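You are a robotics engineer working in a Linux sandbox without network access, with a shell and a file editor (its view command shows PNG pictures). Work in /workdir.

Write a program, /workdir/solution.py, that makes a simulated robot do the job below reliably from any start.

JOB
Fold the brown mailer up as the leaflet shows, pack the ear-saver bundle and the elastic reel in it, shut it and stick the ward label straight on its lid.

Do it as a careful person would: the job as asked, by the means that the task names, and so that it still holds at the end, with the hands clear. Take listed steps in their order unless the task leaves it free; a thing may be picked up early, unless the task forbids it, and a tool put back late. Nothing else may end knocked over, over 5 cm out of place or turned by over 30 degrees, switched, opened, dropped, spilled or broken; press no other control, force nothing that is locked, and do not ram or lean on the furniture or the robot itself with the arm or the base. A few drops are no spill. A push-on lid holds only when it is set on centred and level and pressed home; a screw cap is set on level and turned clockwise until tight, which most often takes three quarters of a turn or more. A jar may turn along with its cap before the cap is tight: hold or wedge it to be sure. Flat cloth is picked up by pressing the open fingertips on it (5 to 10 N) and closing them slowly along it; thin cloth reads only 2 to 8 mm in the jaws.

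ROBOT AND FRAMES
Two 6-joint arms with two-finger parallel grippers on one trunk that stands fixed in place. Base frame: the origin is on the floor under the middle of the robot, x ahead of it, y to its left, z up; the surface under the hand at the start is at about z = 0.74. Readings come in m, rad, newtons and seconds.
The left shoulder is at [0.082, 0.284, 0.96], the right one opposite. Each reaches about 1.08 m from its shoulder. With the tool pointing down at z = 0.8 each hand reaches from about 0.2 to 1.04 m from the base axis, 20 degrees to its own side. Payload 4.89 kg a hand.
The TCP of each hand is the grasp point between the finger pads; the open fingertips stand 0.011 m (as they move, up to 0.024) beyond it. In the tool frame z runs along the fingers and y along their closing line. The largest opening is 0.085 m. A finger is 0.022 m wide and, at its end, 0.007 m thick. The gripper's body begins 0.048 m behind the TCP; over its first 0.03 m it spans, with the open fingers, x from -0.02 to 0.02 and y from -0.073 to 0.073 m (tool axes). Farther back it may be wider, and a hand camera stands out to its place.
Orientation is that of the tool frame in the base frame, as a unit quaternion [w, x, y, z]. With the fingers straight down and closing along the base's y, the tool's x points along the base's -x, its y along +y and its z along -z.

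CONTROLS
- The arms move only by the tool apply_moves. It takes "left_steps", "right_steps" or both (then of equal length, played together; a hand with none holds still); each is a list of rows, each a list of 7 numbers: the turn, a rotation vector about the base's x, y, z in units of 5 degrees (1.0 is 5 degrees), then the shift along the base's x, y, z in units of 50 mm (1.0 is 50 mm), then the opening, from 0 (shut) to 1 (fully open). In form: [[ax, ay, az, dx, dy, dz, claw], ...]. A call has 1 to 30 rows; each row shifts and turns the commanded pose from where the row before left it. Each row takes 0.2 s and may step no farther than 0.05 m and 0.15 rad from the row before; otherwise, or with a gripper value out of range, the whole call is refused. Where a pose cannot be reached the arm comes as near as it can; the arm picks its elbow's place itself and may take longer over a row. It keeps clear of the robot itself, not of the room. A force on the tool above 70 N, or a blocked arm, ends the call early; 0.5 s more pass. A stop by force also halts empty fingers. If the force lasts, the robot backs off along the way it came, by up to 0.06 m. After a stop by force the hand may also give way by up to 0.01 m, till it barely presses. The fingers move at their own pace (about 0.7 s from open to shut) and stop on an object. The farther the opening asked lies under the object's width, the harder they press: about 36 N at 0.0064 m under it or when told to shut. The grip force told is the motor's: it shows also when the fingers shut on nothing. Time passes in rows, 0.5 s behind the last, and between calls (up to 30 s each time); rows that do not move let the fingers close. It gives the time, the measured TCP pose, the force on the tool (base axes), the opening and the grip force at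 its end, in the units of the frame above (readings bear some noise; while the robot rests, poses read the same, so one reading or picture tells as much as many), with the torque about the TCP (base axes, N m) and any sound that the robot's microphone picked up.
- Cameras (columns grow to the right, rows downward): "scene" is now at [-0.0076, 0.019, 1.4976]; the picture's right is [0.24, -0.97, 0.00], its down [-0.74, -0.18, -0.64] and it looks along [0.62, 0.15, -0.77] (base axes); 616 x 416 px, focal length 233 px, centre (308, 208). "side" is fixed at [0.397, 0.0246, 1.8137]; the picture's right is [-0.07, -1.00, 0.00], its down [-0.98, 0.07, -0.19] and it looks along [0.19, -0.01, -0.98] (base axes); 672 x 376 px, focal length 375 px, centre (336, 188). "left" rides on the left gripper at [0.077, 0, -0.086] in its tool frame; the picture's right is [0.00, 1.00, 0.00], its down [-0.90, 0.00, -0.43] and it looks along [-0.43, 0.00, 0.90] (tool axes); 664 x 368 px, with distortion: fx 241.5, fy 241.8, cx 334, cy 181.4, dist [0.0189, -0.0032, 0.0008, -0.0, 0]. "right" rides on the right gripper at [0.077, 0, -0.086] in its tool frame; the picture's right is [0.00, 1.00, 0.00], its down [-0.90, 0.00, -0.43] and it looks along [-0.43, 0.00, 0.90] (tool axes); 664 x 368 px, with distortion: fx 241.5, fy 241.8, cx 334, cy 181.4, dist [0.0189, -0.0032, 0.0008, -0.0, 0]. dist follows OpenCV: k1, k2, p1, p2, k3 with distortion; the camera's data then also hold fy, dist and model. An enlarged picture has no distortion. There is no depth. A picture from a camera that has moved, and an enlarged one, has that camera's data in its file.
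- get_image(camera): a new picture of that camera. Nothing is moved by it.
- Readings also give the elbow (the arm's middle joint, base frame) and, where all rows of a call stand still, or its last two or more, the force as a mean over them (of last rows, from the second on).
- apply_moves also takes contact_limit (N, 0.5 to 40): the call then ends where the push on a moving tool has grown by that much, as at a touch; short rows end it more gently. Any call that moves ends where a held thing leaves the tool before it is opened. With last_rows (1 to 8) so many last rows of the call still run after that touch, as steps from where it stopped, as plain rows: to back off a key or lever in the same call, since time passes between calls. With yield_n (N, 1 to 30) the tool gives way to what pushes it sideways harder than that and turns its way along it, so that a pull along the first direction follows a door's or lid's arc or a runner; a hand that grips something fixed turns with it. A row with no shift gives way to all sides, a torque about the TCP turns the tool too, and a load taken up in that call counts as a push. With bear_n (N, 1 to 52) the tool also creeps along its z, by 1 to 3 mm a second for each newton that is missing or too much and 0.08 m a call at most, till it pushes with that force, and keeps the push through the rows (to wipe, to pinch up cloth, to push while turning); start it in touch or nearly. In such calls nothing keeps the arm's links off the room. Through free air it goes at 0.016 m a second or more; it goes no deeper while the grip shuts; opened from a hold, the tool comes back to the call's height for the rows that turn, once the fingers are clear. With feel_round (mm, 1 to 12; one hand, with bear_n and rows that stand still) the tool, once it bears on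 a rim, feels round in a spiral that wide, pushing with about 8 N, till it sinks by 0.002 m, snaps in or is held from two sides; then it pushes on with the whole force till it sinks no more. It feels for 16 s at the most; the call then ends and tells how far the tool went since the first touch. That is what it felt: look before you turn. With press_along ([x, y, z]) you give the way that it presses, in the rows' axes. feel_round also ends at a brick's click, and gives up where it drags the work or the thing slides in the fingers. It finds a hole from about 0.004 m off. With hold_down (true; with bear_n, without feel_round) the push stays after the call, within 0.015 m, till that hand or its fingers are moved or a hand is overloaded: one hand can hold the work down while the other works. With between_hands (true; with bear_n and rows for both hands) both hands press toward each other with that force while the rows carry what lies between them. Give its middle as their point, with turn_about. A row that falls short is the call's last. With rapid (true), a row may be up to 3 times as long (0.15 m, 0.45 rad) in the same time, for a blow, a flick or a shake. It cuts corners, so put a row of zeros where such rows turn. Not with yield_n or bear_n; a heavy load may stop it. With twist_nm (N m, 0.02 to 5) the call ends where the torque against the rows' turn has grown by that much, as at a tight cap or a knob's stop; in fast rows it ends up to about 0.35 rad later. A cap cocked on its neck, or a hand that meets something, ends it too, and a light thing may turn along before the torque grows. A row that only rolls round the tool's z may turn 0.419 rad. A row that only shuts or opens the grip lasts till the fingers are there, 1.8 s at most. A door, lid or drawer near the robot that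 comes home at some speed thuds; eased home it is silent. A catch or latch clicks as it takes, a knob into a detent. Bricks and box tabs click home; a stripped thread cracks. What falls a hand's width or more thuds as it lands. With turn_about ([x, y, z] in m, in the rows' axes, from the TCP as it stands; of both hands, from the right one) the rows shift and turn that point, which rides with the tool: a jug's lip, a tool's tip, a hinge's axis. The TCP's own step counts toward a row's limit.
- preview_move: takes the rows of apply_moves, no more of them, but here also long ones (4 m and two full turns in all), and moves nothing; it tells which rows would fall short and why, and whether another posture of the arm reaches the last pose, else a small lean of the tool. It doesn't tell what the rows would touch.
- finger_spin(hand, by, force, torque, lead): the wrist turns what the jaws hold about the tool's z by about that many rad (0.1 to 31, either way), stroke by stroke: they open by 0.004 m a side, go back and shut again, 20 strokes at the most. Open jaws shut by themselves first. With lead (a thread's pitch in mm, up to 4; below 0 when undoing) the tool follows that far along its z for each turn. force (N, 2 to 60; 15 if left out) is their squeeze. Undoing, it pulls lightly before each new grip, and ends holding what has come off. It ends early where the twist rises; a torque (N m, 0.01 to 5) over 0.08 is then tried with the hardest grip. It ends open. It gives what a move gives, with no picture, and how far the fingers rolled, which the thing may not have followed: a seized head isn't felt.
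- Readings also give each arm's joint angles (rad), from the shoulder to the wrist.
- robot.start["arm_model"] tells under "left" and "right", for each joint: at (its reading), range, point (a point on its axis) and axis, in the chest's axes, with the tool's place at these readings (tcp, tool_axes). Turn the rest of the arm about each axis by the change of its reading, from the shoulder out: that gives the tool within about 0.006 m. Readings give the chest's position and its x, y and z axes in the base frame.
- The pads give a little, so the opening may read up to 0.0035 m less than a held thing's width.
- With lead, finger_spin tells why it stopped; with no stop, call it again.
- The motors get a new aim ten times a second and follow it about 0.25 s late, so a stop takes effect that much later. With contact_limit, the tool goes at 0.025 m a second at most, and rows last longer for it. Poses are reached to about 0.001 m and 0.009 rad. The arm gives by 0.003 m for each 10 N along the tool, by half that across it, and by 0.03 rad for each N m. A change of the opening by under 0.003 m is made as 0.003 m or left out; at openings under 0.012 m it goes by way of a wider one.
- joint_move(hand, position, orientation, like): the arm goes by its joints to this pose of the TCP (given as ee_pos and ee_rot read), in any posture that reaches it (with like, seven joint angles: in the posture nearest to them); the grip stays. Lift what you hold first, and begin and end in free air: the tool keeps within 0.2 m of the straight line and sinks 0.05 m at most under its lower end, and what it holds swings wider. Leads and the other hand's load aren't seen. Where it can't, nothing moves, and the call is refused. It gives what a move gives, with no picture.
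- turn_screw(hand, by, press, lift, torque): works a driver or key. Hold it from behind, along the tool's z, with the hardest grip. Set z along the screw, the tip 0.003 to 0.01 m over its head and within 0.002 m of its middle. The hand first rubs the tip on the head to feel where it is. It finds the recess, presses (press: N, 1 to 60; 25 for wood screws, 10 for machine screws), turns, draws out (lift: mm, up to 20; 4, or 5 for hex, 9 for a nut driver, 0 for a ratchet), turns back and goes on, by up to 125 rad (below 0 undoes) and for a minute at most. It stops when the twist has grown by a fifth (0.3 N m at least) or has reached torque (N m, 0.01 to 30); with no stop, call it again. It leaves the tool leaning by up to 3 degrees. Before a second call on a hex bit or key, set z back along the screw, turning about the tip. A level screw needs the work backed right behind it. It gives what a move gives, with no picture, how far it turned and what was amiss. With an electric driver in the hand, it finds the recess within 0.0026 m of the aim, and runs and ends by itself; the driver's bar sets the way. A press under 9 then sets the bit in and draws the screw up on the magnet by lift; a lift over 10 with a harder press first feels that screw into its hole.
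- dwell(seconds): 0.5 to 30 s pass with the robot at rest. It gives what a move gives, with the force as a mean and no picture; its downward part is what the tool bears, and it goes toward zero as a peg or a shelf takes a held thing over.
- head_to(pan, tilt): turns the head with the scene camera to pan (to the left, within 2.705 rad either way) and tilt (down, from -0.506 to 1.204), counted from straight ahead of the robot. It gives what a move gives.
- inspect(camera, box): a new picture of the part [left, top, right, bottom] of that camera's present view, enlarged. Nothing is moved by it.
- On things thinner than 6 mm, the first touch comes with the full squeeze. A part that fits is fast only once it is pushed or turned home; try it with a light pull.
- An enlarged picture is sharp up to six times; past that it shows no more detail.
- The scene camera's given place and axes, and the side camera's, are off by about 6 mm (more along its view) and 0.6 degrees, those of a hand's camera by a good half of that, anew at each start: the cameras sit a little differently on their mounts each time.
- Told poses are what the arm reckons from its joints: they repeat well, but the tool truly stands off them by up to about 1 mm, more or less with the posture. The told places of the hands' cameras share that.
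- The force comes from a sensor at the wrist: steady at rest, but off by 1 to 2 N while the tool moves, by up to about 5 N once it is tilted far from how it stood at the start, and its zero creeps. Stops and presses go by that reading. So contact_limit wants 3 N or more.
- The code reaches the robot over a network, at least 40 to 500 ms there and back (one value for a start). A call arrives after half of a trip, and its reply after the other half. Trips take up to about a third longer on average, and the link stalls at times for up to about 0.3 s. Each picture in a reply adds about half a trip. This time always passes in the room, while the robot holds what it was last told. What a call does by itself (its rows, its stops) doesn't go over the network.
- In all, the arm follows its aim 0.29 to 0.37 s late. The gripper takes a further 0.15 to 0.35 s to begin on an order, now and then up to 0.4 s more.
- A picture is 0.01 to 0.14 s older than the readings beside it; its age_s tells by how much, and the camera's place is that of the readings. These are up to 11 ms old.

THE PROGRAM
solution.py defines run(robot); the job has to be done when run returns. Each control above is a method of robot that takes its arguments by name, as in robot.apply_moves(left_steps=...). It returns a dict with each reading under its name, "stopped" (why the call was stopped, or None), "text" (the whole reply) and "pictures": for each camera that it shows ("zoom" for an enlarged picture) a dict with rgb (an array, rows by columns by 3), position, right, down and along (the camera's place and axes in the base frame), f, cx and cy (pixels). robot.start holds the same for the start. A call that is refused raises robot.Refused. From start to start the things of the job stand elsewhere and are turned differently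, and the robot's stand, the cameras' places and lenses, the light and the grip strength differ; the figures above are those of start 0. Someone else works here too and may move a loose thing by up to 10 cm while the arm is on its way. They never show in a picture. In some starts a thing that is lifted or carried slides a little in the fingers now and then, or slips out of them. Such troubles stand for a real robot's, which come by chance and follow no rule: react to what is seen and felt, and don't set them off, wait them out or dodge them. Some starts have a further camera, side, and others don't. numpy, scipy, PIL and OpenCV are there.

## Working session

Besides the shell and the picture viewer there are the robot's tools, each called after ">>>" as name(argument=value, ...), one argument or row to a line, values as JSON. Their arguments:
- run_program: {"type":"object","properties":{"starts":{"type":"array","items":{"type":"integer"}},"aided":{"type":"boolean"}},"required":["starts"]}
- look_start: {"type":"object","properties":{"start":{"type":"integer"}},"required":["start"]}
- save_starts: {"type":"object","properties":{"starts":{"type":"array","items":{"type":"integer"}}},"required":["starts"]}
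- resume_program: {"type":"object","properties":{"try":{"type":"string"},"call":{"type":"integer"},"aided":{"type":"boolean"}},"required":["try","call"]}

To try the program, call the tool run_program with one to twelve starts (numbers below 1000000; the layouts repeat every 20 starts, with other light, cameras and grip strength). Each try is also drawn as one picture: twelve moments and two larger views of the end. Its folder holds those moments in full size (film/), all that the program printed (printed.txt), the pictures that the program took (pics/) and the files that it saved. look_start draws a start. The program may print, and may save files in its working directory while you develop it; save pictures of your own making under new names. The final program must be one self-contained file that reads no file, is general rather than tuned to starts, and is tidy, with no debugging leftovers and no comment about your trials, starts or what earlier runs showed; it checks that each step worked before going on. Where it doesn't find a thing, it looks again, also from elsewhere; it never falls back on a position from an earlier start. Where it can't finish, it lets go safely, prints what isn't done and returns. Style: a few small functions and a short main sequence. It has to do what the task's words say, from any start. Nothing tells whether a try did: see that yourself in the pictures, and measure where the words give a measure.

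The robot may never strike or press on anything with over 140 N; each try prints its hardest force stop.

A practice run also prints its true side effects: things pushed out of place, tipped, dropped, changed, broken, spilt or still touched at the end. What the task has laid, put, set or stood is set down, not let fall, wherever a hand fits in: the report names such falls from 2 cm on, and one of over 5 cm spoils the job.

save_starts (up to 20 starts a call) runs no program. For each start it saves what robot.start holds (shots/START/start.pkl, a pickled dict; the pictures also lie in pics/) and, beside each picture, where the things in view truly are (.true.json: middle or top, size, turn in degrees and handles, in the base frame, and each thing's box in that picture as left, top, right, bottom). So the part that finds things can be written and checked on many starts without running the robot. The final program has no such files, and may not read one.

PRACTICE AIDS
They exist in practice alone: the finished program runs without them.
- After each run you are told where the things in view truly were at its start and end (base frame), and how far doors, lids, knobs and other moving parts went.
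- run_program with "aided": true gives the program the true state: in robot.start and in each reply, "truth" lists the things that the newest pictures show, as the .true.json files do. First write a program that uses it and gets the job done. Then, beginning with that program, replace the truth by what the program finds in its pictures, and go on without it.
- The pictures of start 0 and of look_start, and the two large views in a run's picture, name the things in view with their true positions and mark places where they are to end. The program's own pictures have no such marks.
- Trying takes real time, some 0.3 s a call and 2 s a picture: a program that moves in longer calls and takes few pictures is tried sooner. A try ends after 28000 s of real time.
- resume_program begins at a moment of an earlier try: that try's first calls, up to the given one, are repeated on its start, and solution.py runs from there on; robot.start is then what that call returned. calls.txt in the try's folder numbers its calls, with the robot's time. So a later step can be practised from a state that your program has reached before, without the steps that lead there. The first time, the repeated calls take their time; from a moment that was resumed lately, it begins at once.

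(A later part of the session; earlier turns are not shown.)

```bash
cd /workdir; ls dev; wc -l dev/p0_base.py dev/p1_view.py dev/f9.py dev/g1.py dev/g2.py dev/g4.py dev/lib1.py dev/ck.py; cat dev/p0_base.py
```

```text
ck.py
e1.py
e2.py
e3.py
e4.py
e5.py
f1.py
f2.py
f3.py
f4.py
f5.py
f6.py
f7.py
f8.py
f9.py
f9_boxok.py
fold.py
g1.py
g1b.py
g2.py
g3.py
g4.py
lay.py
lg
lib0.py
lib1.py
lq
m1.py
mk
p0_base.py
p1_view.py
rect.py
s1.py
sheet.py
t1.py
truth.py
x1.py
x2.py
x3.py
  225 dev/p0_base.py
  220 dev/p1_view.py
  103 dev/f9.py
   59 dev/g1.py
   18 dev/g2.py
   27 dev/g4.py
  103 dev/lib1.py
   31 dev/ck.py
  786 total
"""Fold a roll-end mailer, pack it, shut it and label it, with two arms.

Lengths are in mm and angles in degrees. Most moves are written in the mailer's frame: the origin lies under
the middle of its floor, x runs to its right along the front wall, y toward the lid and z up from the table.
"""
from collections import namedtuple

import cv2
import numpy as np
from scipy import ndimage, optimize
from scipy.spatial.transform import Rotation

LEFT, RIGHT = -1, 1
NAME = {LEFT: 'left', RIGHT: 'right'}
X, Y, Z = np.eye(3)


class Failed(Exception):
    """A step did not work."""


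# ---------------------------------------------------------------- geometry

def cos_sin(angle):
    return np.cos(np.radians(angle)), np.sin(np.radians(angle))


def unit(v):
    v = np.asarray(v, float)
    return v / np.linalg.norm(v, axis=-1, keepdims=True)


def turn(axis, angle):
    return Rotation.from_rotvec(np.multiply.outer(np.radians(angle), unit(axis))).as_matrix()


def wrap(angle, period=360):
    return (angle + period / 2) % period - period / 2


def lean(x=0, y=0):
    """The direction from the fingertips to the wrist, leaning by these angles toward x and y."""
    return unit([np.tan(np.radians(x)), np.tan(np.radians(y)), 1])


def finger_reach(width):
    """How far the fingertips stand beyond the TCP at this opening."""
    return np.sqrt(57.5 ** 2 - (width / 2 - 5.7) ** 2) - 33.2


class Pose(namedtuple('Pose', 'p R width')):
    """The TCP's place, the tool's axes and the opening of a hand."""

    def by(self, x=0, y=0, z=0, width=None):
        return Pose(self.p + (x, y, z), self.R, self.width if width is None else width)

    def above(self, height, width=None):
        return self.by(z=max(0, height - self.tip[2]), width=width)

    @property
    def tip(self):
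        return self.p + self.R[..., 2] * finger_reach(self.width)


def tip_at(point, up, camera, width=0, finger=None):
    """The pose with the fingertips' middle at point, the wrist toward up and the camera toward camera.

    With finger, a direction, point is the inner edge of the fingertip on that side."""
    z = -unit(up)
    x = unit(camera - z * np.dot(camera, z))
    y = np.cross(z, x)
    aside = 0 if finger is None else np.sign(y @ finger) * width / 2
    return Pose(np.asarray(point, float) - z * finger_reach(width) - y * aside, np.c_[x, y, z], width)


class Frame:
    """A place and a turn on the table."""

    def __init__(self, x, y, yaw, z):
        self.origin, self.yaw, self.R = np.array([x, y, z], float), yaw, turn(Z, yaw)

    @property
    def place(self):
        return np.array([*self.origin[:2], self.yaw])

    def to_base(self, points):
        return self.origin + np.asarray(points, float) @ self.R.T

    def from_base(self, points):
        return (points - self.origin) @ self.R

    def pose_to_base(self, pose):
        return Pose(self.to_base(pose.p), self.R @ pose.R, pose.width)

    def pose_from_base(self, pose):
        return Pose(self.from_base(pose.p), self.R.T @ pose.R, pose.width)


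# ---------------------------------------------------------------- the arms

UPPER_ARM, FOREARM, WRIST_ASIDE, WRIST_LINK, WRIST_TO_TCP = 425, 392, 134, 100, 242
Posture = namedtuple('Posture', 'balls radii span roll')


def posture(hand, shoulder, p, R):
    """The arm for TCP poses in the base frame: balls that cover it, the span from its shoulder to its
    wrist and the angle of its last joint."""
    z = R[..., 2]
    wrist = p - WRIST_TO_TCP * z
    flat = (wrist - shoulder)[..., :2]
    aside = np.arcsin(np.minimum(1, WRIST_ASIDE / np.linalg.norm(flat, axis=-1)))
    pan = np.arctan2(flat[..., 1], flat[..., 0]) - hand * aside
    out = np.stack([np.cos(pan), np.sin(pan), 0 * pan], -1)
    inward = hand * np.cross(Z, out)
    link = unit(np.cross(z, np.cross(Z, out)))
    end = wrist - WRIST_LINK * link - WRIST_ASIDE * inward
    span = np.linalg.norm(end - shoulder, axis=-1)
    along = unit(end - shoulder)
    part = np.clip((UPPER_ARM ** 2 - FOREARM ** 2 + span ** 2) / (2 * span), -UPPER_ARM, UPPER_ARM)[..., None]
    elbow = shoulder + part * along + np.sqrt(UPPER_ARM ** 2 - part ** 2) * np.cross(along, np.cross(Z, out))
    roll = np.degrees(np.arctan2(-(R[..., 1] * link).sum(-1), -(R[..., 0] * link).sum(-1)))
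    rods = [(p - 30 * z - 42 * R[..., 1], p - 30 * z + 42 * R[..., 1], 3, 20),
            (p - 64 * z - 45 * R[..., 1], p - 64 * z + 45 * R[..., 1], 2, 22),
            (p - 96 * z + 80 * R[..., 0], p, 1, 28),
            (p - 105 * z, wrist - 25 * z, 4, 42),
            (end + WRIST_ASIDE * inward - 25 * link, end - 20 * inward, 3, 45),
            (end, elbow, 7, 45),
            (elbow + 138 * inward, shoulder + 138 * inward, 7, 62),
            (shoulder + 0 * p, shoulder - 120 * Z + 0 * p, 2, 70)]
    balls = [a + (b - a) * t for a, b, n, _ in rods for t in np.linspace(0, 1, n)]
    return Posture(np.stack(balls, -2), np.array([r for _, _, n, r in rods for _ in range(n)]), span, roll)


def gap_between(balls, radii, others, other_radii):
    distance = np.linalg.norm(balls[..., :, None, :] - others[..., None, :, :], axis=-1)
    return (distance - radii[:, None] - other_radii).min((-2, -1))


class Arms:
    """Moves the hands through poses given in the present frame."""

    def __init__(self, robot):
        self.robot, self.reply = robot, robot.start
        self.frame = Frame(0, 0, 0, 740)
        chest = np.array(robot.start['chest position'])
        self.shoulder = {h: (chest + robot.start['arm_model'][NAME[h]]['point'][0]) * 1000 for h in NAME}
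        self.aims = {h: self.measured(h) for h in NAME}

    def measured(self, hand):
        w, x, y, z = self.reply[NAME[hand] + '_ee_rot']
        return Pose(np.array(self.reply[NAME[hand] + '_ee_pos']) * 1000, Rotation.from_quat([x, y, z, w]).as_matrix(),
                    float(np.clip(self.reply[NAME[hand] + '_width'] * 1000, 0, 85)))

    def pose(self, hand):
        return self.frame.pose_from_base(self.measured(hand))

    def aim(self, hand):
        return self.frame.pose_from_base(self.aims[hand])

    def force(self, hand):
        return np.array(self.reply.get(NAME[hand] + '_mean force', self.reply[NAME[hand] + '_force'])) @ self.frame.R

    def posture(self, hand, pose):
        pose = self.frame.pose_to_base(pose)
        return posture(hand, self.shoulder[hand], pose.p, pose.R)

    def settle(self, hand):
        self.aims[hand] = self.measured(hand)._replace(width=self.aims[hand].width)

    def wait(self, seconds):
        self.reply = self.robot.dwell(seconds=seconds)

    def rows(self, hand, path):
        return [[*map(float, Rotation.from_matrix(b.R @ a.R.T).as_rotvec(degrees=True) / 5),
                 *map(float, (b.p - a.p) / 50), float(b.width / 85)] for a, b in zip([self.aims[hand]] + path, path)]

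    def interpolate(self, hand, poses, step):
        path = [self.aims[hand]]
        for b in map(self.frame.pose_to_base, poses):
            a = path[-1]
            spin = Rotation.from_matrix(b.R @ a.R.T).as_rotvec()
            count = int(np.ceil(max(0.1, np.linalg.norm(b.p - a.p) / step, np.linalg.norm(spin) / 0.14) - 1e-6))
            path += [Pose(a.p + (b.p - a.p) * t, Rotation.from_rotvec(spin * t).as_matrix() @ a.R, b.width)
                     for t in np.arange(1, count + 1) / count]
        return path[1:]

    def move_both(self, ways, step=45, **options):
        """Moves hands through their poses, by at most step a row. Returns why the move stopped early, if it did."""
        paths = {h: self.interpolate(h, poses, step) for h, poses in ways.items()}
        count = max(map(len, paths.values()))
        paths = {h: path + path[-1:] * (count - len(path)) for h, path in paths.items()}
        for first in range(0, count, 30):
            part = {h: path[first:first + 30] for h, path in paths.items()}
            self.reply = self.robot.apply_moves(**{NAME[h] + '_steps': self.rows(h, part[h]) for h in part}, **options)
            self.aims.update({h: part[h][-1] for h in part})
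            stopped = self.reply['stopped']
            short = any(np.linalg.norm(self.measured(h).p - self.aims[h].p) > 30 for h in part)
            if stopped or short:
                for h in part:
                    self.settle(h)
                if not stopped or 'passed its limit' in stopped or 'blocked' in stopped:
                    raise Failed('the arm did not get there: ' + (stopped or 'out of reach'))
                return stopped
        return None

    def move(self, hand, poses, step=45, **options):
        return self.move_both({hand: poses}, step, **options)

    def fly(self, hand, poses, step=45):
        """A move through free air, after which the hand's aim is where it stands."""
        self.move(hand, poses, step)
        self.settle(hand)

    def travel(self, hand, goal, height):
        """Rises to this height, goes over the goal without winding the wrist past its stop, and sinks to it."""
        start = self.aim(hand).above(height)
        over = goal.above(height)
        rolls = [self.posture(hand, p).roll for p in (start, over)]
        way = [start.by(width=goal.width)]
        if abs(rolls[1] - rolls[0]) > 90:
            middle = tip_at((start.tip + over.tip) / 2, -start.R[:, 2] - over.R[:, 2], start.R[:, 0], goal.width)
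            way.append(middle._replace(R=middle.R @ turn(Z, self.posture(hand, middle).roll - np.mean(rolls))))
        self.fly(hand, [start] + way + [over, goal])
```

```bash
cd /workdir; cat dev/p1_view.py; cat dev/t1.py
```

```text
# ---------------------------------------------------------------- pictures

class View:
    """A picture from a hand's camera: where it was taken from and how card-like, blue or dark each pixel is."""

    def __init__(self, picture, hand, mount_error=np.zeros(6)):
        self.hand = hand
        self.K = np.array([[picture['f'], 0, picture['cx'] - 0.5],
                           [0, picture.get('fy', picture['f']), picture['cy'] - 0.5], [0, 0, 1]])
        left, _, right = np.linalg.svd([picture['right'], picture['down'], picture['along']])
        self.told_axes, self.told_position = left @ right, np.array(picture['position']) * 1000
        self.correct(mount_error)
        rgb = cv2.undistort(picture['rgb'], self.K, np.array(picture.get('dist', np.zeros(5)), float))
        rgb = cv2.GaussianBlur(rgb.astype('f'), (0, 0), 0.7)
        darkest = rgb.min(2)
        self.rgb = rgb / np.median(rgb[darkest >= np.percentile(darkest, 88)], axis=0)
        red, green, blue = np.moveaxis(self.rgb, 2, 0)
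        self.light = self.rgb.mean(2)
        self.brown = np.clip((red - blue) / (red + blue + 0.06) / 0.26, 0, 1.3)
        self.blue = np.clip(((blue - red) / (red + blue + 0.1) - 0.05) / 0.25, 0, 1) * (blue > 1.05 * green)
        self.dark = np.clip((0.62 - self.light) / 0.3, 0, 1)
        self.pale = np.clip(self.light, 0, 1) * np.clip(1.2 - self.brown, 0, 1)
        self.clear = np.ones_like(self.light)
        self.clear[:3] = self.clear[-3:] = self.clear[:, :3] = self.clear[:, -3:] = 0

    def hide_fingers(self, pose):
        """Leaves out the pixels that the camera's own gripper covers."""
        half, reach = pose.width / 2, finger_reach(pose.width)
        for side in (-1, 1):
            for block in (((14, half - 2, reach + 3), (14, half + 14, reach + 3), (16, half + 25, reach - 42)),
                          ((22, half - 12, reach - 38), (20, half + 36, reach - 44), (24, 78, -60), (40, 0, -45))):
                corners = np.array([(x * i, y * side, z) for x, y, z in block + ((16, half - 2, reach - 42),)
                                    for i in (-1, 1)])
                cv2.fillConvexPoly(self.clear, cv2.convexHull(self.project(pose.p + corners @ pose.R.T).astype('i')), 0)

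    def correct(self, mount_error):
        """Allows for the camera's shift and turn on its mount."""
        self.position = self.told_position + mount_error[:3] @ self.told_axes
        self.axes = Rotation.from_rotvec(mount_error[3:], degrees=True).as_matrix() @ self.told_axes

    def project(self, points):
        seen = (points - self.position) @ self.axes.T @ self.K.T
        return np.clip(seen[..., :2] / np.maximum(seen[..., 2:], 1), -9000, 9000)

    def sample(self, image, points):
        """An image of this view's size, read at a grid of points in the room."""
        return read(image, self.project(points))

    def silhouette(self, solids, zoom=1):
        mask = np.zeros(np.multiply(self.light.shape, zoom), 'u1')
        for solid in solids:
            corners = ((self.project(solid) + 0.5) * zoom - 0.5) * 8
            cv2.fillConvexPoly(mask, cv2.convexHull(corners.round().astype('i')), 1, shift=3)
        return mask


def read(image, pixels):
    pixels = pixels.astype('f')
    return cv2.remap(image.astype('f', copy=False), pixels[..., 0], pixels[..., 1], cv2.INTER_LINEAR)


# ---------------------------------------------------------------- shapes

def prism(outline, bottom, top):
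    return np.array([(x, y, z) for z in (bottom, top) for x, y in outline], float)


def block(x0, x1, y0, y1, bottom, top):
    return prism([(x0, y0), (x1, y0), (x1, y1), (x0, y1)], bottom, top)


def disc(radius, bottom, top):
    return prism(radius * np.transpose(cos_sin(np.arange(0, 360, 15))), bottom, top)


def mirrored(half):
    return half + [(-x, y) for x, y in half[::-1]]


def mailer_panels():
    """For each panel: the panel it hangs on, its direction and distance from the middle, and its outline."""
    panels = {'floor': (None, Y, 0, mirrored([(103.3, -56.5), (103.3, 56.5)])),
              'front': ('floor', -Y, 56.5, mirrored([(100, -56.5), (100, -118.5)])),
              'back': ('floor', Y, 56.5, mirrored([(100, 56.5), (100, 119.5)])),
              'lid': ('back', Y, 119.5, mirrored([(92, 119.5), (92, 228)])),
              'tuck': ('lid', Y, 228, mirrored([(86.5, 228), (86.5, 265), (82, 278), (68, 284)]))}
    ear = [(100, 57.5), (147, 57.5), (151, 65), (151, 100), (126, 114.5), (100, 116)]
    sides = {'front ear': ('front', 100, [(x, -y) for x, y in ear]),
             'back ear': ('back', 100, ear),
             'wing': ('lid', 92, [(92, 121), (105, 124), (121, 135), (144, 166), (144, 203), (92, 220)]),
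             'outer wall': ('floor', 103.3, [(103.3, -57), (166.3, -57), (166.3, 57), (103.3, 57)]),
             'wall top': ('outer wall', 166.3, [(166.3, -53.5), (173.2, -53.5), (173.2, 53.5), (166.3, 53.5)]),
             'inner wall': ('wall top', 173.2, [(173.2, -53.5), (233, -50.5), (233, 50.5), (173.2, 53.5)])}
    for name, (parent, hinge, outline) in sides.items():
        for side in NAME:
            panels[name, side] = (parent if parent in panels else (parent, side), side * X, hinge,
                                  [(side * x, y) for x, y in outline])
    return panels


PANELS = mailer_panels()
BUNDLE = [block(-70, -20, -13, 13, 0, 19), block(20, 70, -13, 13, 0, 19)]
REEL = [disc(27, 0, 19)]
LABEL = [block(-38, 38, -35, 35, 0, 0.3)]
FEEDER = [block(-60, 60, -11.5, 106.5, 0, 75)]
FEEDER_TOP = [block(-56, -40, -9, 102, 74, 75), block(40, 56, -9, 102, 74, 75), block(-56, 56, 37, 102, 74, 75)]


def mailer(folds):
    """The mailer's panels as solids, with its creases folded by these angles."""
    placed, solids = {None: (np.eye(3), np.zeros(3))}, []
    for name, (parent, outward, distance, outline) in PANELS.items():
        R, shift = placed[parent]
        hinge = outward * distance + 1.5 * Z
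        fold = turn(np.cross(outward, Z), folds.get(name, 0))
        placed[name] = R @ fold, shift + R @ (hinge - fold @ hinge)
        solids.append(prism(outline, 0, 3) @ placed[name][0].T + placed[name][1])
    return solids


def edge_samples(solids, spacing=7):
    """Points along the edges of prisms, as corner numbers and how far between them each lies."""
    samples, first = [], 0
    for solid in solids:
        n = len(solid) // 2
        for a, b in [(k + i, k + (i + 1) % n) for k in (0, n) for i in range(n)] + [(i, i + n) for i in range(n)]:
            count = int(np.linalg.norm(solid[a] - solid[b]) / spacing + 0.4)
            samples += [(first + a, first + b, (i + 0.5) / count) for i in range(count)]
        first += len(solid)
    a, b, part = np.transpose(samples)
    return a.astype(int), b.astype(int), part[:, None]


def along_edges(solids, samples):
    corners = np.vstack(solids)
    return corners[samples[0]] * (1 - samples[2]) + corners[samples[1]] * samples[2]


# ---------------------------------------------------------------- finding things

def level_grid(middle, radius, cell, z):
    steps = np.arange(-radius, radius + cell / 2, cell)
    xs, ys = np.meshgrid(middle[0] + steps, middle[1] + steps)
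    return np.stack([xs, ys, np.full_like(xs, z, float)], -1)


def footprint(solids, grid):
    mask = np.zeros(grid.shape[:2], 'u1')
    for solid in solids:
        cells = (solid[:, :2] - grid[0, 0, :2]) / (grid[0, 1, 0] - grid[0, 0, 0])
        cv2.fillConvexPoly(mask, cv2.convexHull((cells * 8).round().astype('i')), 1, shift=3)
    return mask


def search(views, colour, solids, grid, yaws):
    """The place (x, y, yaw) where a shape stands out most in this colour on the grid's level, and by how much."""
    cell = grid[0, 1, 0] - grid[0, 0, 0]
    seen = sum(v.sample(v.clear, grid) for v in views)
    shade = (sum(v.sample(np.minimum(getattr(v, colour), 1) * v.clear, grid) for v in views) + 0.004) / (seen + 0.01)
    size = np.linalg.norm(np.vstack(solids)[:, :2], axis=1).max()
    rim = int(np.ceil(np.clip(size / 5, 10, 25) / cell))
    patch = level_grid((0, 0), (np.ceil(size / cell) + rim + 1) * cell, cell, 0)
    best = (-np.inf, None)
    for yaw in yaws:
        inside = footprint([s @ turn(Z, yaw).T for s in solids], patch)
        around = cv2.dilate(inside, cv2.getStructuringElement(cv2.MORPH_ELLIPSE, (2 * rim + 1,) * 2)) - inside
        score = cv2.filter2D(shade, -1, inside / inside.sum() - around / around.sum())
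        at = np.unravel_index(score.argmax(), score.shape)
        best = max(best, (score[at], (*grid[at][:2], yaw)))
    return np.array(best[1]), best[0]


def match_edges(view, colour, solids, samples, reach):
    """Looks across a shape's outline for the step in colour. Returns which samples found it, where, the
    outline's normals there and how many samples were in sight."""
    pixels = view.project(along_edges(solids, samples))
    corners = view.project(np.vstack(solids))
    normals = unit((corners[samples[1]] - corners[samples[0]])[:, ::-1] * (1, -1) + 1e-9)
    mask = view.silhouette(solids, 2)
    sides = read(mask, (pixels[:, None] + normals[:, None] * np.array([[-1], [1]]) + 0.5) * 2 - 0.5)
    normals *= np.sign(sides[:, :1] - sides[:, 1:])
    offsets = np.arange(-reach - 3, reach + 3.1, 0.5)
    lines = pixels[:, None] + normals[:, None] * offsets[:, None]
    in_sight = (np.abs(sides[:, 0] - sides[:, 1]) > 0.7) & (read(view.clear, lines).min(1) > 0.9)
    profile = read(getattr(view, colour), lines)
    step = profile[:, :-8] - profile[:, 8:]
    peak = np.argmax(step[:, 2:-2] * (1 - 0.3 * np.abs(offsets[6:-6]) / reach), axis=1) + 6
    rows, near = np.arange(len(peak))[:, None], peak[:, None] + np.arange(-5, 6)
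    slope = np.maximum(0, profile[rows, near - 1] - profile[rows, near + 1]) ** 2 + 1e-9
    found = pixels + normals * ((slope * offsets[near]).sum(1) / slope.sum(1))[:, None]
    good = in_sight & (step[rows[:, 0], peak - 4] > 0.3)
    return good, found[good], normals[good], in_sight.sum()


def fit(views, colour, shape, guess, doubt, reaches=(10, 5, 3)):
    """Fits the numbers of shape(numbers), a list of solids, to its outlines in the views. doubt tells how far
    each may be from its guess. Returns the numbers and the share of the outline that agrees."""
    numbers = guess = np.array(guess, float)
    samples = edge_samples(shape(guess))
    for reach in reaches:
        solids = shape(numbers)
        matches = [match_edges(view, colour, solids, samples, reach) for view in views]

        def misses(trial):
            points = along_edges(shape(trial), samples)
            return np.concatenate([((view.project(points[good]) - found) * normals).sum(1)
                                   for view, (good, found, normals, _) in zip(views, matches)])

        def costs(trial):
            miss = misses(trial) / (reach / 4)
            return np.r_[np.sign(miss) * np.sqrt(np.log1p(miss ** 2)), (trial - guess) / doubt]

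        numbers = optimize.least_squares(costs, numbers, x_scale=doubt, max_nfev=15).x
    return numbers, (np.abs(misses(numbers)) < 1.5).sum() / (sum(m[3] for m in matches) + 10)


def standing(solids, place, z):
    return [Frame(*place[:3], z).to_base(solid) for solid in solids]


for f in('p0_base','p1_view'): exec(open(f'/workdir/dev/{f}.py').read())
import pickle,time,glob
from PIL import Image
np.set_printoptions(precision=1,suppress=True,linewidth=200)
def load(d):
    D=pickle.load(open(f'/workdir/runs/{d}/views.pkl','rb')); V=[]
    for tag,cam,p,P in D['views']:
        if cam=='scene': continue
        h=1 if cam=='right' else -1; v=View(p,h); v.hide_fingers(Pose(*P[h])); V.append(v)
    T={k:np.array([t['centre'][0]*1e3,t['centre'][1]*1e3,t.get('yaw',0)]) for k,t in D['truth'].items() if 'centre' in t}
    return V,T
RUNS=('040_start37','040_start22','040_start35','041_start23')
if __name__=='__main__':
  res={}
  for d in RUNS:
    V,T=load(d); t0=time.process_time(); mid=(V[0].position+V[1].position)/2+(150,0,0); blank=mailer({})
    pl,sc=search(V[:2],'brown',blank,level_grid(mid,700,5.,743),range(0,360,4)); print(d,'blank',pl-T['brown mailer'],'%.2f'%sc,end=' ')
    for n,c,S,z,ys in(('ear-saver bundle','blue',BUNDLE,750,range(0,180,10)),('elastic reel','dark',REEL,750,[0]),('ward label','dark',FEEDER_TOP,815,range(0,360,6))):
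        q,sc=search(V[:2],c,S,level_grid(mid,700,3.,z),ys); e=q-T[n]; e[2]=wrap(e[2],180 if 'ear' in n else 360); print(n[:4],e,'%.2f'%sc,end=' ')
    print('t %.1f'%(time.process_time()-t0))
    pl,q=fit(V[:2],'brown',lambda n:standing(blank,n,740),pl,(10,10,3)); print(' fit',pl-T['brown mailer'],'%.2f'%q)
    def shape(n):
        for v in V: v.correct(n[4:10] if v.hand>0 else n[10:])
        return standing(blank,n,n[3])
    n,q=fit(V,'brown',shape,[*pl,740]+[0]*12,[10,10,3,3]+[3,3,3,.4,.4,.4]*2,(8,4,3)); e=n[:3]-T['brown mailer']; e[2]=wrap(e[2]); print(' cal',e,n[3:],'%.2f'%q,'t %.1f'%(time.process_time()-t0))
    solids=shape(n); smp=edge_samples(solids); loc=along_edges(blank,smp)
    for v in V:
        g,f,nr,_=match_edges(v,'brown',solids,smp,3); P=along_edges(solids,smp)[g]; e=((f-v.project(P))*nr).sum(1)*((P-v.position)@v.axes[2])/241
        for i,x in zip(np.where(g)[0],e):
            A=np.vstack(blank); k=tuple(sorted([(abs(A[smp[j][i]][0]),A[smp[j][i]][1]) for j in(0,1)]))
            res.setdefault(k,[]).append(x)
  print(' '.join(f"{k[0][0]:.0f},{k[0][1]:.0f}-{k[1][0]:.0f},{k[1][1]:.0f}:{np.median(v):.1f}" for k,v in res.items() if len(v)>25))
```

```bash
cd /workdir; cat dev/lib1.py dev/ck.py; cat dev/f9.py
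```

```text
import numpy as np, json, time, os
from PIL import Image
from scipy.spatial.transform import Rotation as Rot
np.set_printoptions(precision=4,suppress=True,linewidth=200)
X_,Y_,Z=np.eye(3)
H={1:'right',-1:'left'}
START=int(os.getcwd().split('start')[-1].split('_')[0]); VAR=START//20
def rot(ax,deg):
    ax=np.array(ax,float); return Rot.from_rotvec(ax/np.linalg.norm(ax)*np.radians(deg)).as_matrix()
def q2R(q): return Rot.from_quat([q[1],q[2],q[3],q[0]]).as_matrix()
def unit(v): v=np.array(v,float); return v/np.linalg.norm(v)
def tool(z,x):
    z=unit(z); x=unit(np.array(x,float)-z*np.dot(x,z)); return np.c_[x,np.cross(z,x),z]
def tipz(w): return np.sqrt(57.5**2-(w/2-5.7)**2)-33.2
def cs(a): return np.cos(np.radians(a)),np.sin(np.radians(a))
def lean(x=0,y=0): return unit([np.tan(np.radians(x)),np.tan(np.radians(y)),1])
class Short(Exception): pass
class B:
    def __init__(g,robot):
        g.r=robot; g.last=robot.start; g.cmd={}; g.T={}; g.log=open('log.txt','w'); g.note(robot.start); g.cams=dict(robot.start.get('pictures') or {})
        for c in g.cams: g.cams[c]=dict(g.cams[c],rgb=g.cams[c]['rgb'][:,:,:0])
        for s in H: g.cmd[s]=(*g.pose(s),min(85,g.last[H[s]+'_width']*1e3))
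    def p(g,*a): print(*a,file=g.log,flush=True)
    def truth(g,r):
        if r.get('truth'): g.seen=[]
        for t in r.get('truth') or []:
            k=t['name'].replace('brown mailer ',''); g.T[k]=t; g.seen.append(k)
    def note(g,r): g.last=r; g.truth(r); return r
    def pose(g,s): return np.array(g.last[H[s]+'_ee_pos']),q2R(g.last[H[s]+'_ee_rot'])
    def sync(g,s): g.cmd[s]=(*g.pose(s),g.cmd[s][2])
    def F(g,s): return np.array(g.last.get(H[s]+'_mean force',g.last[H[s]+'_force']))
    def rows(g,s,path):
        p,R,w=g.cmd[s]; out=[]
        for p2,R2,w2 in path:
            out.append([*map(float,Rot.from_matrix(R2@R.T).as_rotvec()/np.radians(5)),*map(float,(p2-p)/0.05),float(w2/85)]); p,R=p2,R2
        return out
    def play(g,paths,**kw):
        n=max(map(len,paths.values()))
        paths={s:P+[P[-1]]*(n-len(P)) for s,P in paths.items()}
        for i in range(0,n,30):
            r=g.note(g.r.apply_moves(**{H[s]+'_steps':g.rows(s,P[i:i+30]) for s,P in paths.items()},**kw))
            for s,P in paths.items(): g.cmd[s]=P[i:i+30][-1]
            if 'bear_n' in kw or r['stopped']:
                for s in paths: g.sync(s)
            if r['stopped']:
                g.p('STOP',r['stopped'][:90])
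                if 'passed its limit' in r['stopped']: raise Short()
                break
            for s in paths:
                if 'out of reach' in r['text'] or np.linalg.norm(g.pose(s)[0]-g.cmd[s][0])>0.03:
                    g.p('SHORT',[l for l in r['text'].split('\n') if 'short' in l or 'reach' in l or 'row' in l]); g.sync(s); raise Short()
        return r
    def interp(g,a,ways,v,wr):
        P=[]
        for b in ways:
            rv=Rot.from_matrix(b[1]@a[1].T).as_rotvec()
            n=int(max(1,np.ceil(np.linalg.norm(b[0]-a[0])*1e3/v-1e-6),np.ceil(np.linalg.norm(rv)/wr)))
            for k in range(1,n+1): P.append((a[0]+(b[0]-a[0])*k/n,Rot.from_rotvec(rv*k/n).as_matrix()@a[1],b[2]))
            a=b
        return P
    def go(g,hw,v=45,wr=0.14,**kw): return g.play({s:g.interp(g.cmd[s],w,v,wr) for s,w in hw.items()},**kw)
    def mv(g,s,ways,v=45,**kw): return g.go({s:ways},v,**kw)
    def air(g,s,ways,v=45): g.mv(s,ways,v); g.sync(s)
    def frame(g):
        m=g.T['brown mailer']; g.C=np.array([*m['centre'][:2],0.74]); g.yaw=m['yaw']; g.M=rot(Z,g.yaw)
    def W(g,*p): return g.C+g.M@np.array(p,float)/1e3
    def at(g,p,up,cam,w=0,off=(0,0,0)):
        R=g.M@tool(-np.array(up,float),cam)
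        return (g.W(*p)-R@(np.array([0,0,tipz(w)])+off)/1e3,R,w)
    def pad(g,p,up,cam,w,side):
        R=tool(-np.array(up,float),cam); return g.at(p,up,cam,w,off=(0,np.sign(R[:,1]@side)*w/2,0))
    def by(g,a,d,w=None): return (a[0]+g.M@np.array(d,float)/1e3,a[1],a[2] if w is None else w)
    def up(g,a,z,w=None): return (np.array([*a[0][:2],max(a[0][2],0.74+z/1e3)]),a[1],a[2] if w is None else w)
    def st(g,tag,s=None):
        A=' '.join(f"{''.join(x[0] for x in k.split())}={g.T[k]['now']:.0f}" for k in sorted(g.seen) if abs(g.T[k].get('now',0))>0.6)
        m=g.T['brown mailer']; d=(np.array(m['centre'])-g.C)@g.M*1e3; x=''
        f=lambda v:'['+' '.join(f'{a:.1f}' for a in v)+']'
        if s:
            p,R=g.pose(s); w=g.last[H[s]+'_width']*1e3
            x=f"tip{f((p+R[:,2]*tipz(w)/1e3-g.C)@g.M*1e3)} e{f((p-g.cmd[s][0])@g.M*1e3)} F{f(g.F(s)@g.M)} w{w:.0f} O{f(g.F(-s)@g.M)}"
        snd=[l for l in g.last['text'].split('\n') if 'sound' in l or 'heard' in l or 'click' in l]
        g.p(tag,x,A,f"box({d[0]:.0f} {d[1]:.0f} {d[2]:.0f} {m['yaw']-g.yaw:.0f} {m['tilt']})",*snd)
    def snap(g,name,at=None,rad=0.3,cam='side'):
        if at is None: r=g.r.get_image(camera=cam); im=r['pictures'][cam]
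        else:
            c=g.cams[cam]; d=np.array(at)-c['position']; z=d@np.array(c['along'])
            u=c['cx']+c['f']*(d@np.array(c['right']))/z; v=c['cy']+c['f']*(d@np.array(c['down']))/z; k=c['f']*rad/z
            Hh,W=c['rgb'].shape[:2]
            r=g.r.inspect(camera=cam,box=[int(max(0,u-k)),int(max(0,v-k*.6)),int(min(W,u+k)),int(min(Hh,v+k*.6))]); im=r['pictures']['zoom']
        g.truth(r)
        if name: Image.fromarray(im['rgb']).save(name+'.png')
        return im
    def look(g,n,at=(0,0,30),rad=0.3,cam='side'): g.snap(n,g.W(*at),rad,cam); g.st('look '+n)
    def press(g,s,p,up,cam,w=0,n=25,z=130):
        a=g.at((p[0],p[1],p[2]+11*abs(unit(up)@Z-1)**.5*1.35),up,cam,w)
        g.air(s,[g.up(g.cmd[s],z,w),g.up(a,z),g.by(a,(0,0,6))]); F0=g.F(s)
        g.mv(s,[g.by(a,(0,0,-n/3))],6)
        for k in range(1):
            F=(g.F(s)-F0)@g.M
            g.mv(s,[g.by(g.cmd[s],(F[0]/3,F[1]/3,(F[2]-n)/2.6))],5)
        g.st('hold',s)
    def release(g,s,z=130):
        for k in range(2): g.air(s,[g.up(g.cmd[s],z)]) if k==0 or g.pose(s)[0][2]<0.735+z/1e3 else 0
import os,glob,pickle
def resume_state(robot):
    t=robot.start['time']
    if t==0: return None
    S=os.getcwd().split('start')[-1].split('_')[0]
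    best=None
    for f in sorted(glob.glob(f'/workdir/runs/*start{S}*/ck_*.pkl')):
        d=pickle.load(open(f,'rb'))
        if abs(d['time']-t)<0.051 and np.allclose(d['pos'],robot.start['left_ee_pos']+robot.start['right_ee_pos'],atol=3e-4): best=d
    return best
class Count:
    def __init__(s,r,n): s.r=r; s.n=n; s.start=r.start; s.Refused=r.Refused
    def __getattr__(s,k):
        f=getattr(s.r,k)
        def g(**kw):
            s.n+=1; return f(**kw)
        return g
def stages(robot,B,L,stop=None):
    d=resume_state(robot); robot=Count(robot,d['n'] if d else 0); b=B(robot); t0=time.time()
    names=[n for n,_ in L]; i0=0
    if d:
        b.__dict__.update(d['state']); i0=names.index(d['stage'])+1
    for n,f in L[i0:]:
        try: f(b)
        except Exception:
            import traceback; b.p(' '.join(traceback.format_exc().split()[-12:])); break
        b.note(robot.dwell(seconds=0.5))
        st={k:v for k,v in b.__dict__.items() if k not in('r','log','last')}
        pickle.dump(dict(stage=n,n=robot.n,time=b.last['time'],pos=b.last['left_ee_pos']+b.last['right_ee_pos'],state=st),open(f'ck_{n}.pkl','wb'))
        b.p(f'== {n} call {robot.n} t={b.last["time"]} wall={time.time()-t0:.0f}')
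        if n==stop: break
FR=(0,-1,0)
def vec(g,v): return list(map(float,g.M@unit(v)))
def need(g,k,lo,hi=999,at=(0,0,30)):
    for cam in('side','scene'):
        if k not in g.seen: g.snap('',g.W(*at),0.06,cam)
    a=g.T[k]['now']; g.p(k,a,'' if k in g.seen else 'unseen')
    if k in g.seen and not lo<=a<=hi: raise Exception(f'{k} {a}')
def notch(g,s,hy,a,dz=0,back=0):
    r=hy+119.3-3.8+6.5+back; c,k=cs(a); up=np.array([0,k,c])
    return g.at(np.array([0,hy-r*c,1.5+r*k])+up*(dz-1.5),up,(s,0,0))
def wedge(g,s,force=10.5):
    N=lambda *a,**k:notch(g,s,56.5,*a,**k); b=-2
    g.air(s,[g.up(g.cmd[s],60,0),N(0,60,10),N(0,7,10)]); F0=g.F(s)
    g.mv(s,[N(0,-1.5,10),N(0,-1.5,9.9),N(0,-1.5,3),N(0,-1.5,b)],4)
    f=-(g.F(s)-F0)@g.M[:,1]; b-=(force-f)/3.3; g.mv(s,[N(0,-1.5,b)],4); g.st('in',s)
    g.play({s:[N(a,-1.5,b-1.5*min(1,a/20)) for a in np.arange(1,38,2)]}); g.st('top',s)
    g.mv(s,[N(a,-1.5,b-1) for a in(30,23,16)],20); g.air(s,[N(16,0,15),g.by(N(16,0,15),(0,-25,10))],20)
def heave(g,s,base,wall,x=50,d=20,gap=0,w=60):
    c,k=cs(base); cw,kw=cs(wall); ct,kt=cs(np.clip(88-wall,0,25)); up=np.array([0,-kt,ct]); nf=np.array([0,ct,kt])
    r=62.8-(d if wall>88 else 0)
    p=np.array([s*x,56.5-113*c-r*cw-1.5*kw,1.5+113*k+r*kw-1.5*cw])-up*d*(wall<=88)-nf*gap
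    if p[2]<2.5: p=p+up*(2.5-p[2])/ct
    return g.pad(p,up,(s,0,0),w,-Y_)
def scoop(g,s):
    P=lambda u,z=1.8:g.pad((s*50,-119.3+u,z),lean(0,-25),(s,0,0),60,-Y_)
    g.air(s,[P(-25,40),P(-9,10)]); F0=g.F(s); g.mv(s,[P(-8),P(0)],5)
    for u in(3,5.5,8,11):
        g.mv(s,[P(u)],5); f=-(g.F(s)-F0)@g.M[:,1]
        if f>4: break
    u-=f/2.7; a0=max(1,(2.75+u/.466)/3.07); d0=np.clip(u/.42,0,20); pre=5.5 if f>4 else 0; g.p('u %.1f %.1f'%(u,f))
    Hv=lambda a:heave(g,s,a,a,d=np.interp(a,(20,38),(d0,20)),gap=-np.interp(a,(20,38),(pre/2.7,0)))
    g.mv(s,[Hv(a) for a in(a0,a0+2,13,20,29,38,48,58)],12); g.st(58,s); need(g,'back wall',35)
def first(g,s=1):
    g.frame(); g.press(-s,(-s*55,100,3),lean(-s*22,5),FR,n=32)
    wedge(g,s); g.look('a1',(0,0,0),0.2); scoop(g,s)
    g.mv(s,[heave(g,s,a,a) for a in(46,34,22,12)],30)
    g.release(-s,70)
    def P(a,dz=0):
        c,k=cs(a); return g.at((-s*28,56.5-52*c+11+1.5*k,5.2+52*k+dz),lean(-s*20,-5),FR)
    g.air(-s,[P(50,10),P(40)]); g.mv(-s,[P(a) for a in(30,20,12)],8)
    g.go({-s:[P(9,-1),P(6,-3),P(3,-6),P(0,-9),P(0,-13),P(0,-17)],s:[heave(g,s,b,w) for b,w in((9,13),(6,16),(3,20),(0,25),(0,28),(0,31))]},10); g.st('flat',-s)
    Hv=lambda w,**k:heave(g,s,0,w,d=np.interp(w,(50,80),(20,15)),**k)
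    g.mv(s,[Hv(w) for w in(42,54,66,78,88,100,112,124,132,139)],12); g.st(139,s); need(g,'front wall',100)
    g.air(s,[Hv(w) for w in(124,108,92,78,62)]+[Hv(62,gap=6),g.by(Hv(62,gap=6),(0,-10,70))],20); g.look('a3',(0,0,30),0.2)
def lid_at(g,s,a,x=70,L=45,r=180,t=0):
    c,k=cs(a); o=11*k+32*max(c,0)+4*max(-c,0)+1.5
    return g.at((s*x,56.5+r*c+o*k,max(7,1.5+r*k-o*c)),lean(s*L,t),FR)
def back(g,s=1):
    g.frame(); W=lambda *a,**k:lid_at(g,s,*a,**k)
    g.air(s,[g.at((s*130,-60,120),lean(s*25),(s*.5,-1,0)),g.at((s*150,100,130),lean(s*45),FR),g.at((s*125,245,110),lean(s*45),FR),g.by(W(12,x=110),(0,8,0))])
    g.mv(s,[g.by(W(12),(0,8,0))],15); g.mv(s,[W(a) for a in(22,35,45,60,75,86)],30); g.st(92,s); need(g,'back wall',70)
    g.mv(s,[W(a) for a in(78,65,52,38)],45)
    g.release(-s,110); g.press(-s,(-s*195,0,3),lean(-s*20),FR,n=38,z=110)
    I=np.interp; V=lambda a:W(a,r=I(a,(88,105,125),(180,110,56)),t=I(a,(70,95),(0,15)),x=I(a,(130,145),(70,45)),L=I(a,(130,145),(45,28)))
    g.mv(s,[V(a) for a in(55,70,88,105,125,135,145,156,166)],25); g.note(g.r.dwell(seconds=18)); g.look('b',(0,0,30),0.25); g.st(150,s)
    g.air(s,[V(a) for a in(145,130,115,100,88)]+[W(84,x=130,t=10)],40); g.look('b1',(0,0,30),0.25); need(g,'back wall',60,at=(0,56,30))
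def pinch_front(g,s):
    g.frame(); P=lambda y,z,w:g.at((s*45,y,z),lean(s*14),(s,0,0),w)
    g.air(s,[g.at((s*215,70,170),lean(s*40),FR),g.at((s*170,-75,140),lean(s*20),(s*.5,-1,0),85),g.by(P(-78,30,85),(s*20,0,75)),P(-78,30,85)])
    g.play({s:[P(-72,30,74),P(-66,31,60),P(-61,32,46),P(-58,33,32),P(-56.5,34,18),P(-56.5,34,3)]}); b=g.cmd[s]
    g.play({s:[(b[0],b[1],0)]*2}); g.mv(s,[g.by(g.cmd[s],(0,0,-6))],4); g.st('pinch',s); need(g,'front wall',85)
def ear(g,s,f,amax=160):
    def at(a,rho=32,gap=0):
        c,n=cs(a); d=np.array([s*c,-f*n,0]); N=np.array([s*n,f*c,0])
        up=unit((s*0.75,-f*0.2*max(0,a-60)/95,0.66)); R=tool(-up,FR)
        sup=11*abs(R[:,0]@N)+6.5*abs(R[:,1]@N)
        return g.at(np.array([s*100,f*56.5,16])+rho*d+(1.5+sup+gap)*N,up,FR)
    p0=at(0,gap=16)
    g.air(s,[g.by(p0,(s*46,-f*60,25)),g.by(p0,(s*46,0,15))]+([p0] if f<0 else [g.by(p0,(s*32,40,8)),g.by(p0,(-s*14,38,0))]))
    g.mv(s,[at(a) for a in(0,10,20,32,45,60,75,90)],12); g.mv(s,[at(a) for a in np.linspace(105,amax,5)],12)
    p=at(90,gap=12); g.air(s,[at(130),at(105),p,g.by(p,(s*35,0,40))],25)
def nudge(g,s):
    P=lambda x,y:g.at((s*x,y,125),lean(s*50,10),FR)
    g.air(s,[P(185,40),P(175,125),P(105,125)],40); g.mv(s,[P(105,58)],20); g.st('nudge',s); g.air(s,[P(105,90),P(180,90),P(230,30)],30)
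def ears(g,s):
    g.release(s,110); g.frame(); g.air(s,[g.at((s*200,-60,120),lean(s*45),FR)]); g.look('d',(s*100,0,30),0.12)
    ear(g,s,-1); ear(g,s,1); g.look('d%d'%s,(s*100,0,30),0.12); need(g,H[s]+' front ear',55); need(g,H[s]+' back ear',55)
def side(g,s,lift):
    g.frame(); hold=g.cmd[-s]
    def P(a):
        c,k=cs(a); r=np.interp(a,(0,45),(118,112)); o=np.interp(a,(0,30,60,90),(16,16,8,7))
        return g.at((s*(103.3+r*c+o*k),np.interp(a,(10,60),(-20,0)),max(5,1.5+r*k-o*c)),lean(s*np.interp(a,(20,60),(42,30))),FR)
    g.go({s:[g.at((s*250,-20,60),lean(s*42),FR),g.by(P(0),(s*28,0,0))],-s:[g.by(hold,(0,0,lift))]},25)
    g.mv(s,[P(0)],10); g.go({s:[P(10),P(18)],-s:[hold]},12); g.st('under',s)
    g.mv(s,[P(a) for a in(30,45,60,75,90)],22); g.st(90,s); need(g,H[s]+' outer wall',50,at=(s*100,0,40))
    def Q(x,z,w=0,L=0): return g.pad((s*x,0,z),lean(s*L),FR,w,-s*X_)
    g.mv(s,[Q(100,112,0,25),Q(88,107,0,18),Q(75,96,0,10),Q(66,82),Q(63,66)],10); g.st('top90',s)
    g.play({s:[Q(63,66,w) for w in(12,24,36,48,60,72,72)]}); g.st('open',s)
    g.mv(s,[Q(63,54,72),Q(63,46,68)],6); g.st('down',s)
    def T(t,w,dz=0): return g.at((s*104.9,0,46+dz),lean(-s*t),FR,w,off=(0,np.sign(tool(-Z,FR)[0,1]*s)*w/2,-34))
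    g.play({s:[Q(64,43,60),Q(66,39,52),Q(69,35,44),Q(74,28,34),Q(80,21,26),Q(84,17,22),T(0,17,2),T(0,13,1),T(0,13)]}); g.st('in',s)
    for ts in((3,6,9),(11,13),(15,17)):
        g.play({s:[T(t,13) for t in ts]}); g.st('t%d'%ts[-1],s)
    g.play({s:[T(12,16,2),T(6,20,8),T(0,24,14),g.at((s*100,0,40),Z,FR,30),g.at((s*100,0,80),Z,FR,30)]}); g.look('e3%d'%s,(s*100,0,40),0.12)
    g.play({s:[g.at((s*100,0,76),Z,FR,0)]*2}); g.mv(s,[g.at((s*100,0,58),Z,FR,0)],5); g.st('seat',s)
    g.play({s:[g.at((s*100,0,76),Z,FR,0),g.at((s*100,0,76),Z,FR,30),g.at((s*100,0,76),Z,FR,30)]}); g.st('seated',s)
    if s<0:
        g.mv(s,[g.at((s*100,0,25),Z,FR,30)],20); g.play({s:[g.at((s*100,0,25),Z,FR,w) for w in(12,0,0)]}); g.mv(s,[g.by(g.cmd[s],(0,0,-5))],4); g.st('pinch',s)
def unpinch(g,s):
    a=g.cmd[s]; g.play({s:[g.by(a,(0,0,5),30)]*2}); g.air(s,[g.by(a,(s*15,0,60),30)]); g.air(s,[g.by(a,(s*80,-20,100),0)])
def run(robot):
    stages(robot,B,[('first',first),('back',back),('pinch',lambda g:pinch_front(g,1)),('earsL',lambda g:ears(g,-1)),('sideL',lambda g:(side(g,-1,45),need(g,'left wall top',60))),
      ('un',lambda g:unpinch(g,1)),('earsR',lambda g:ears(g,1)),('sideR',lambda g:side(g,1,30))])
```

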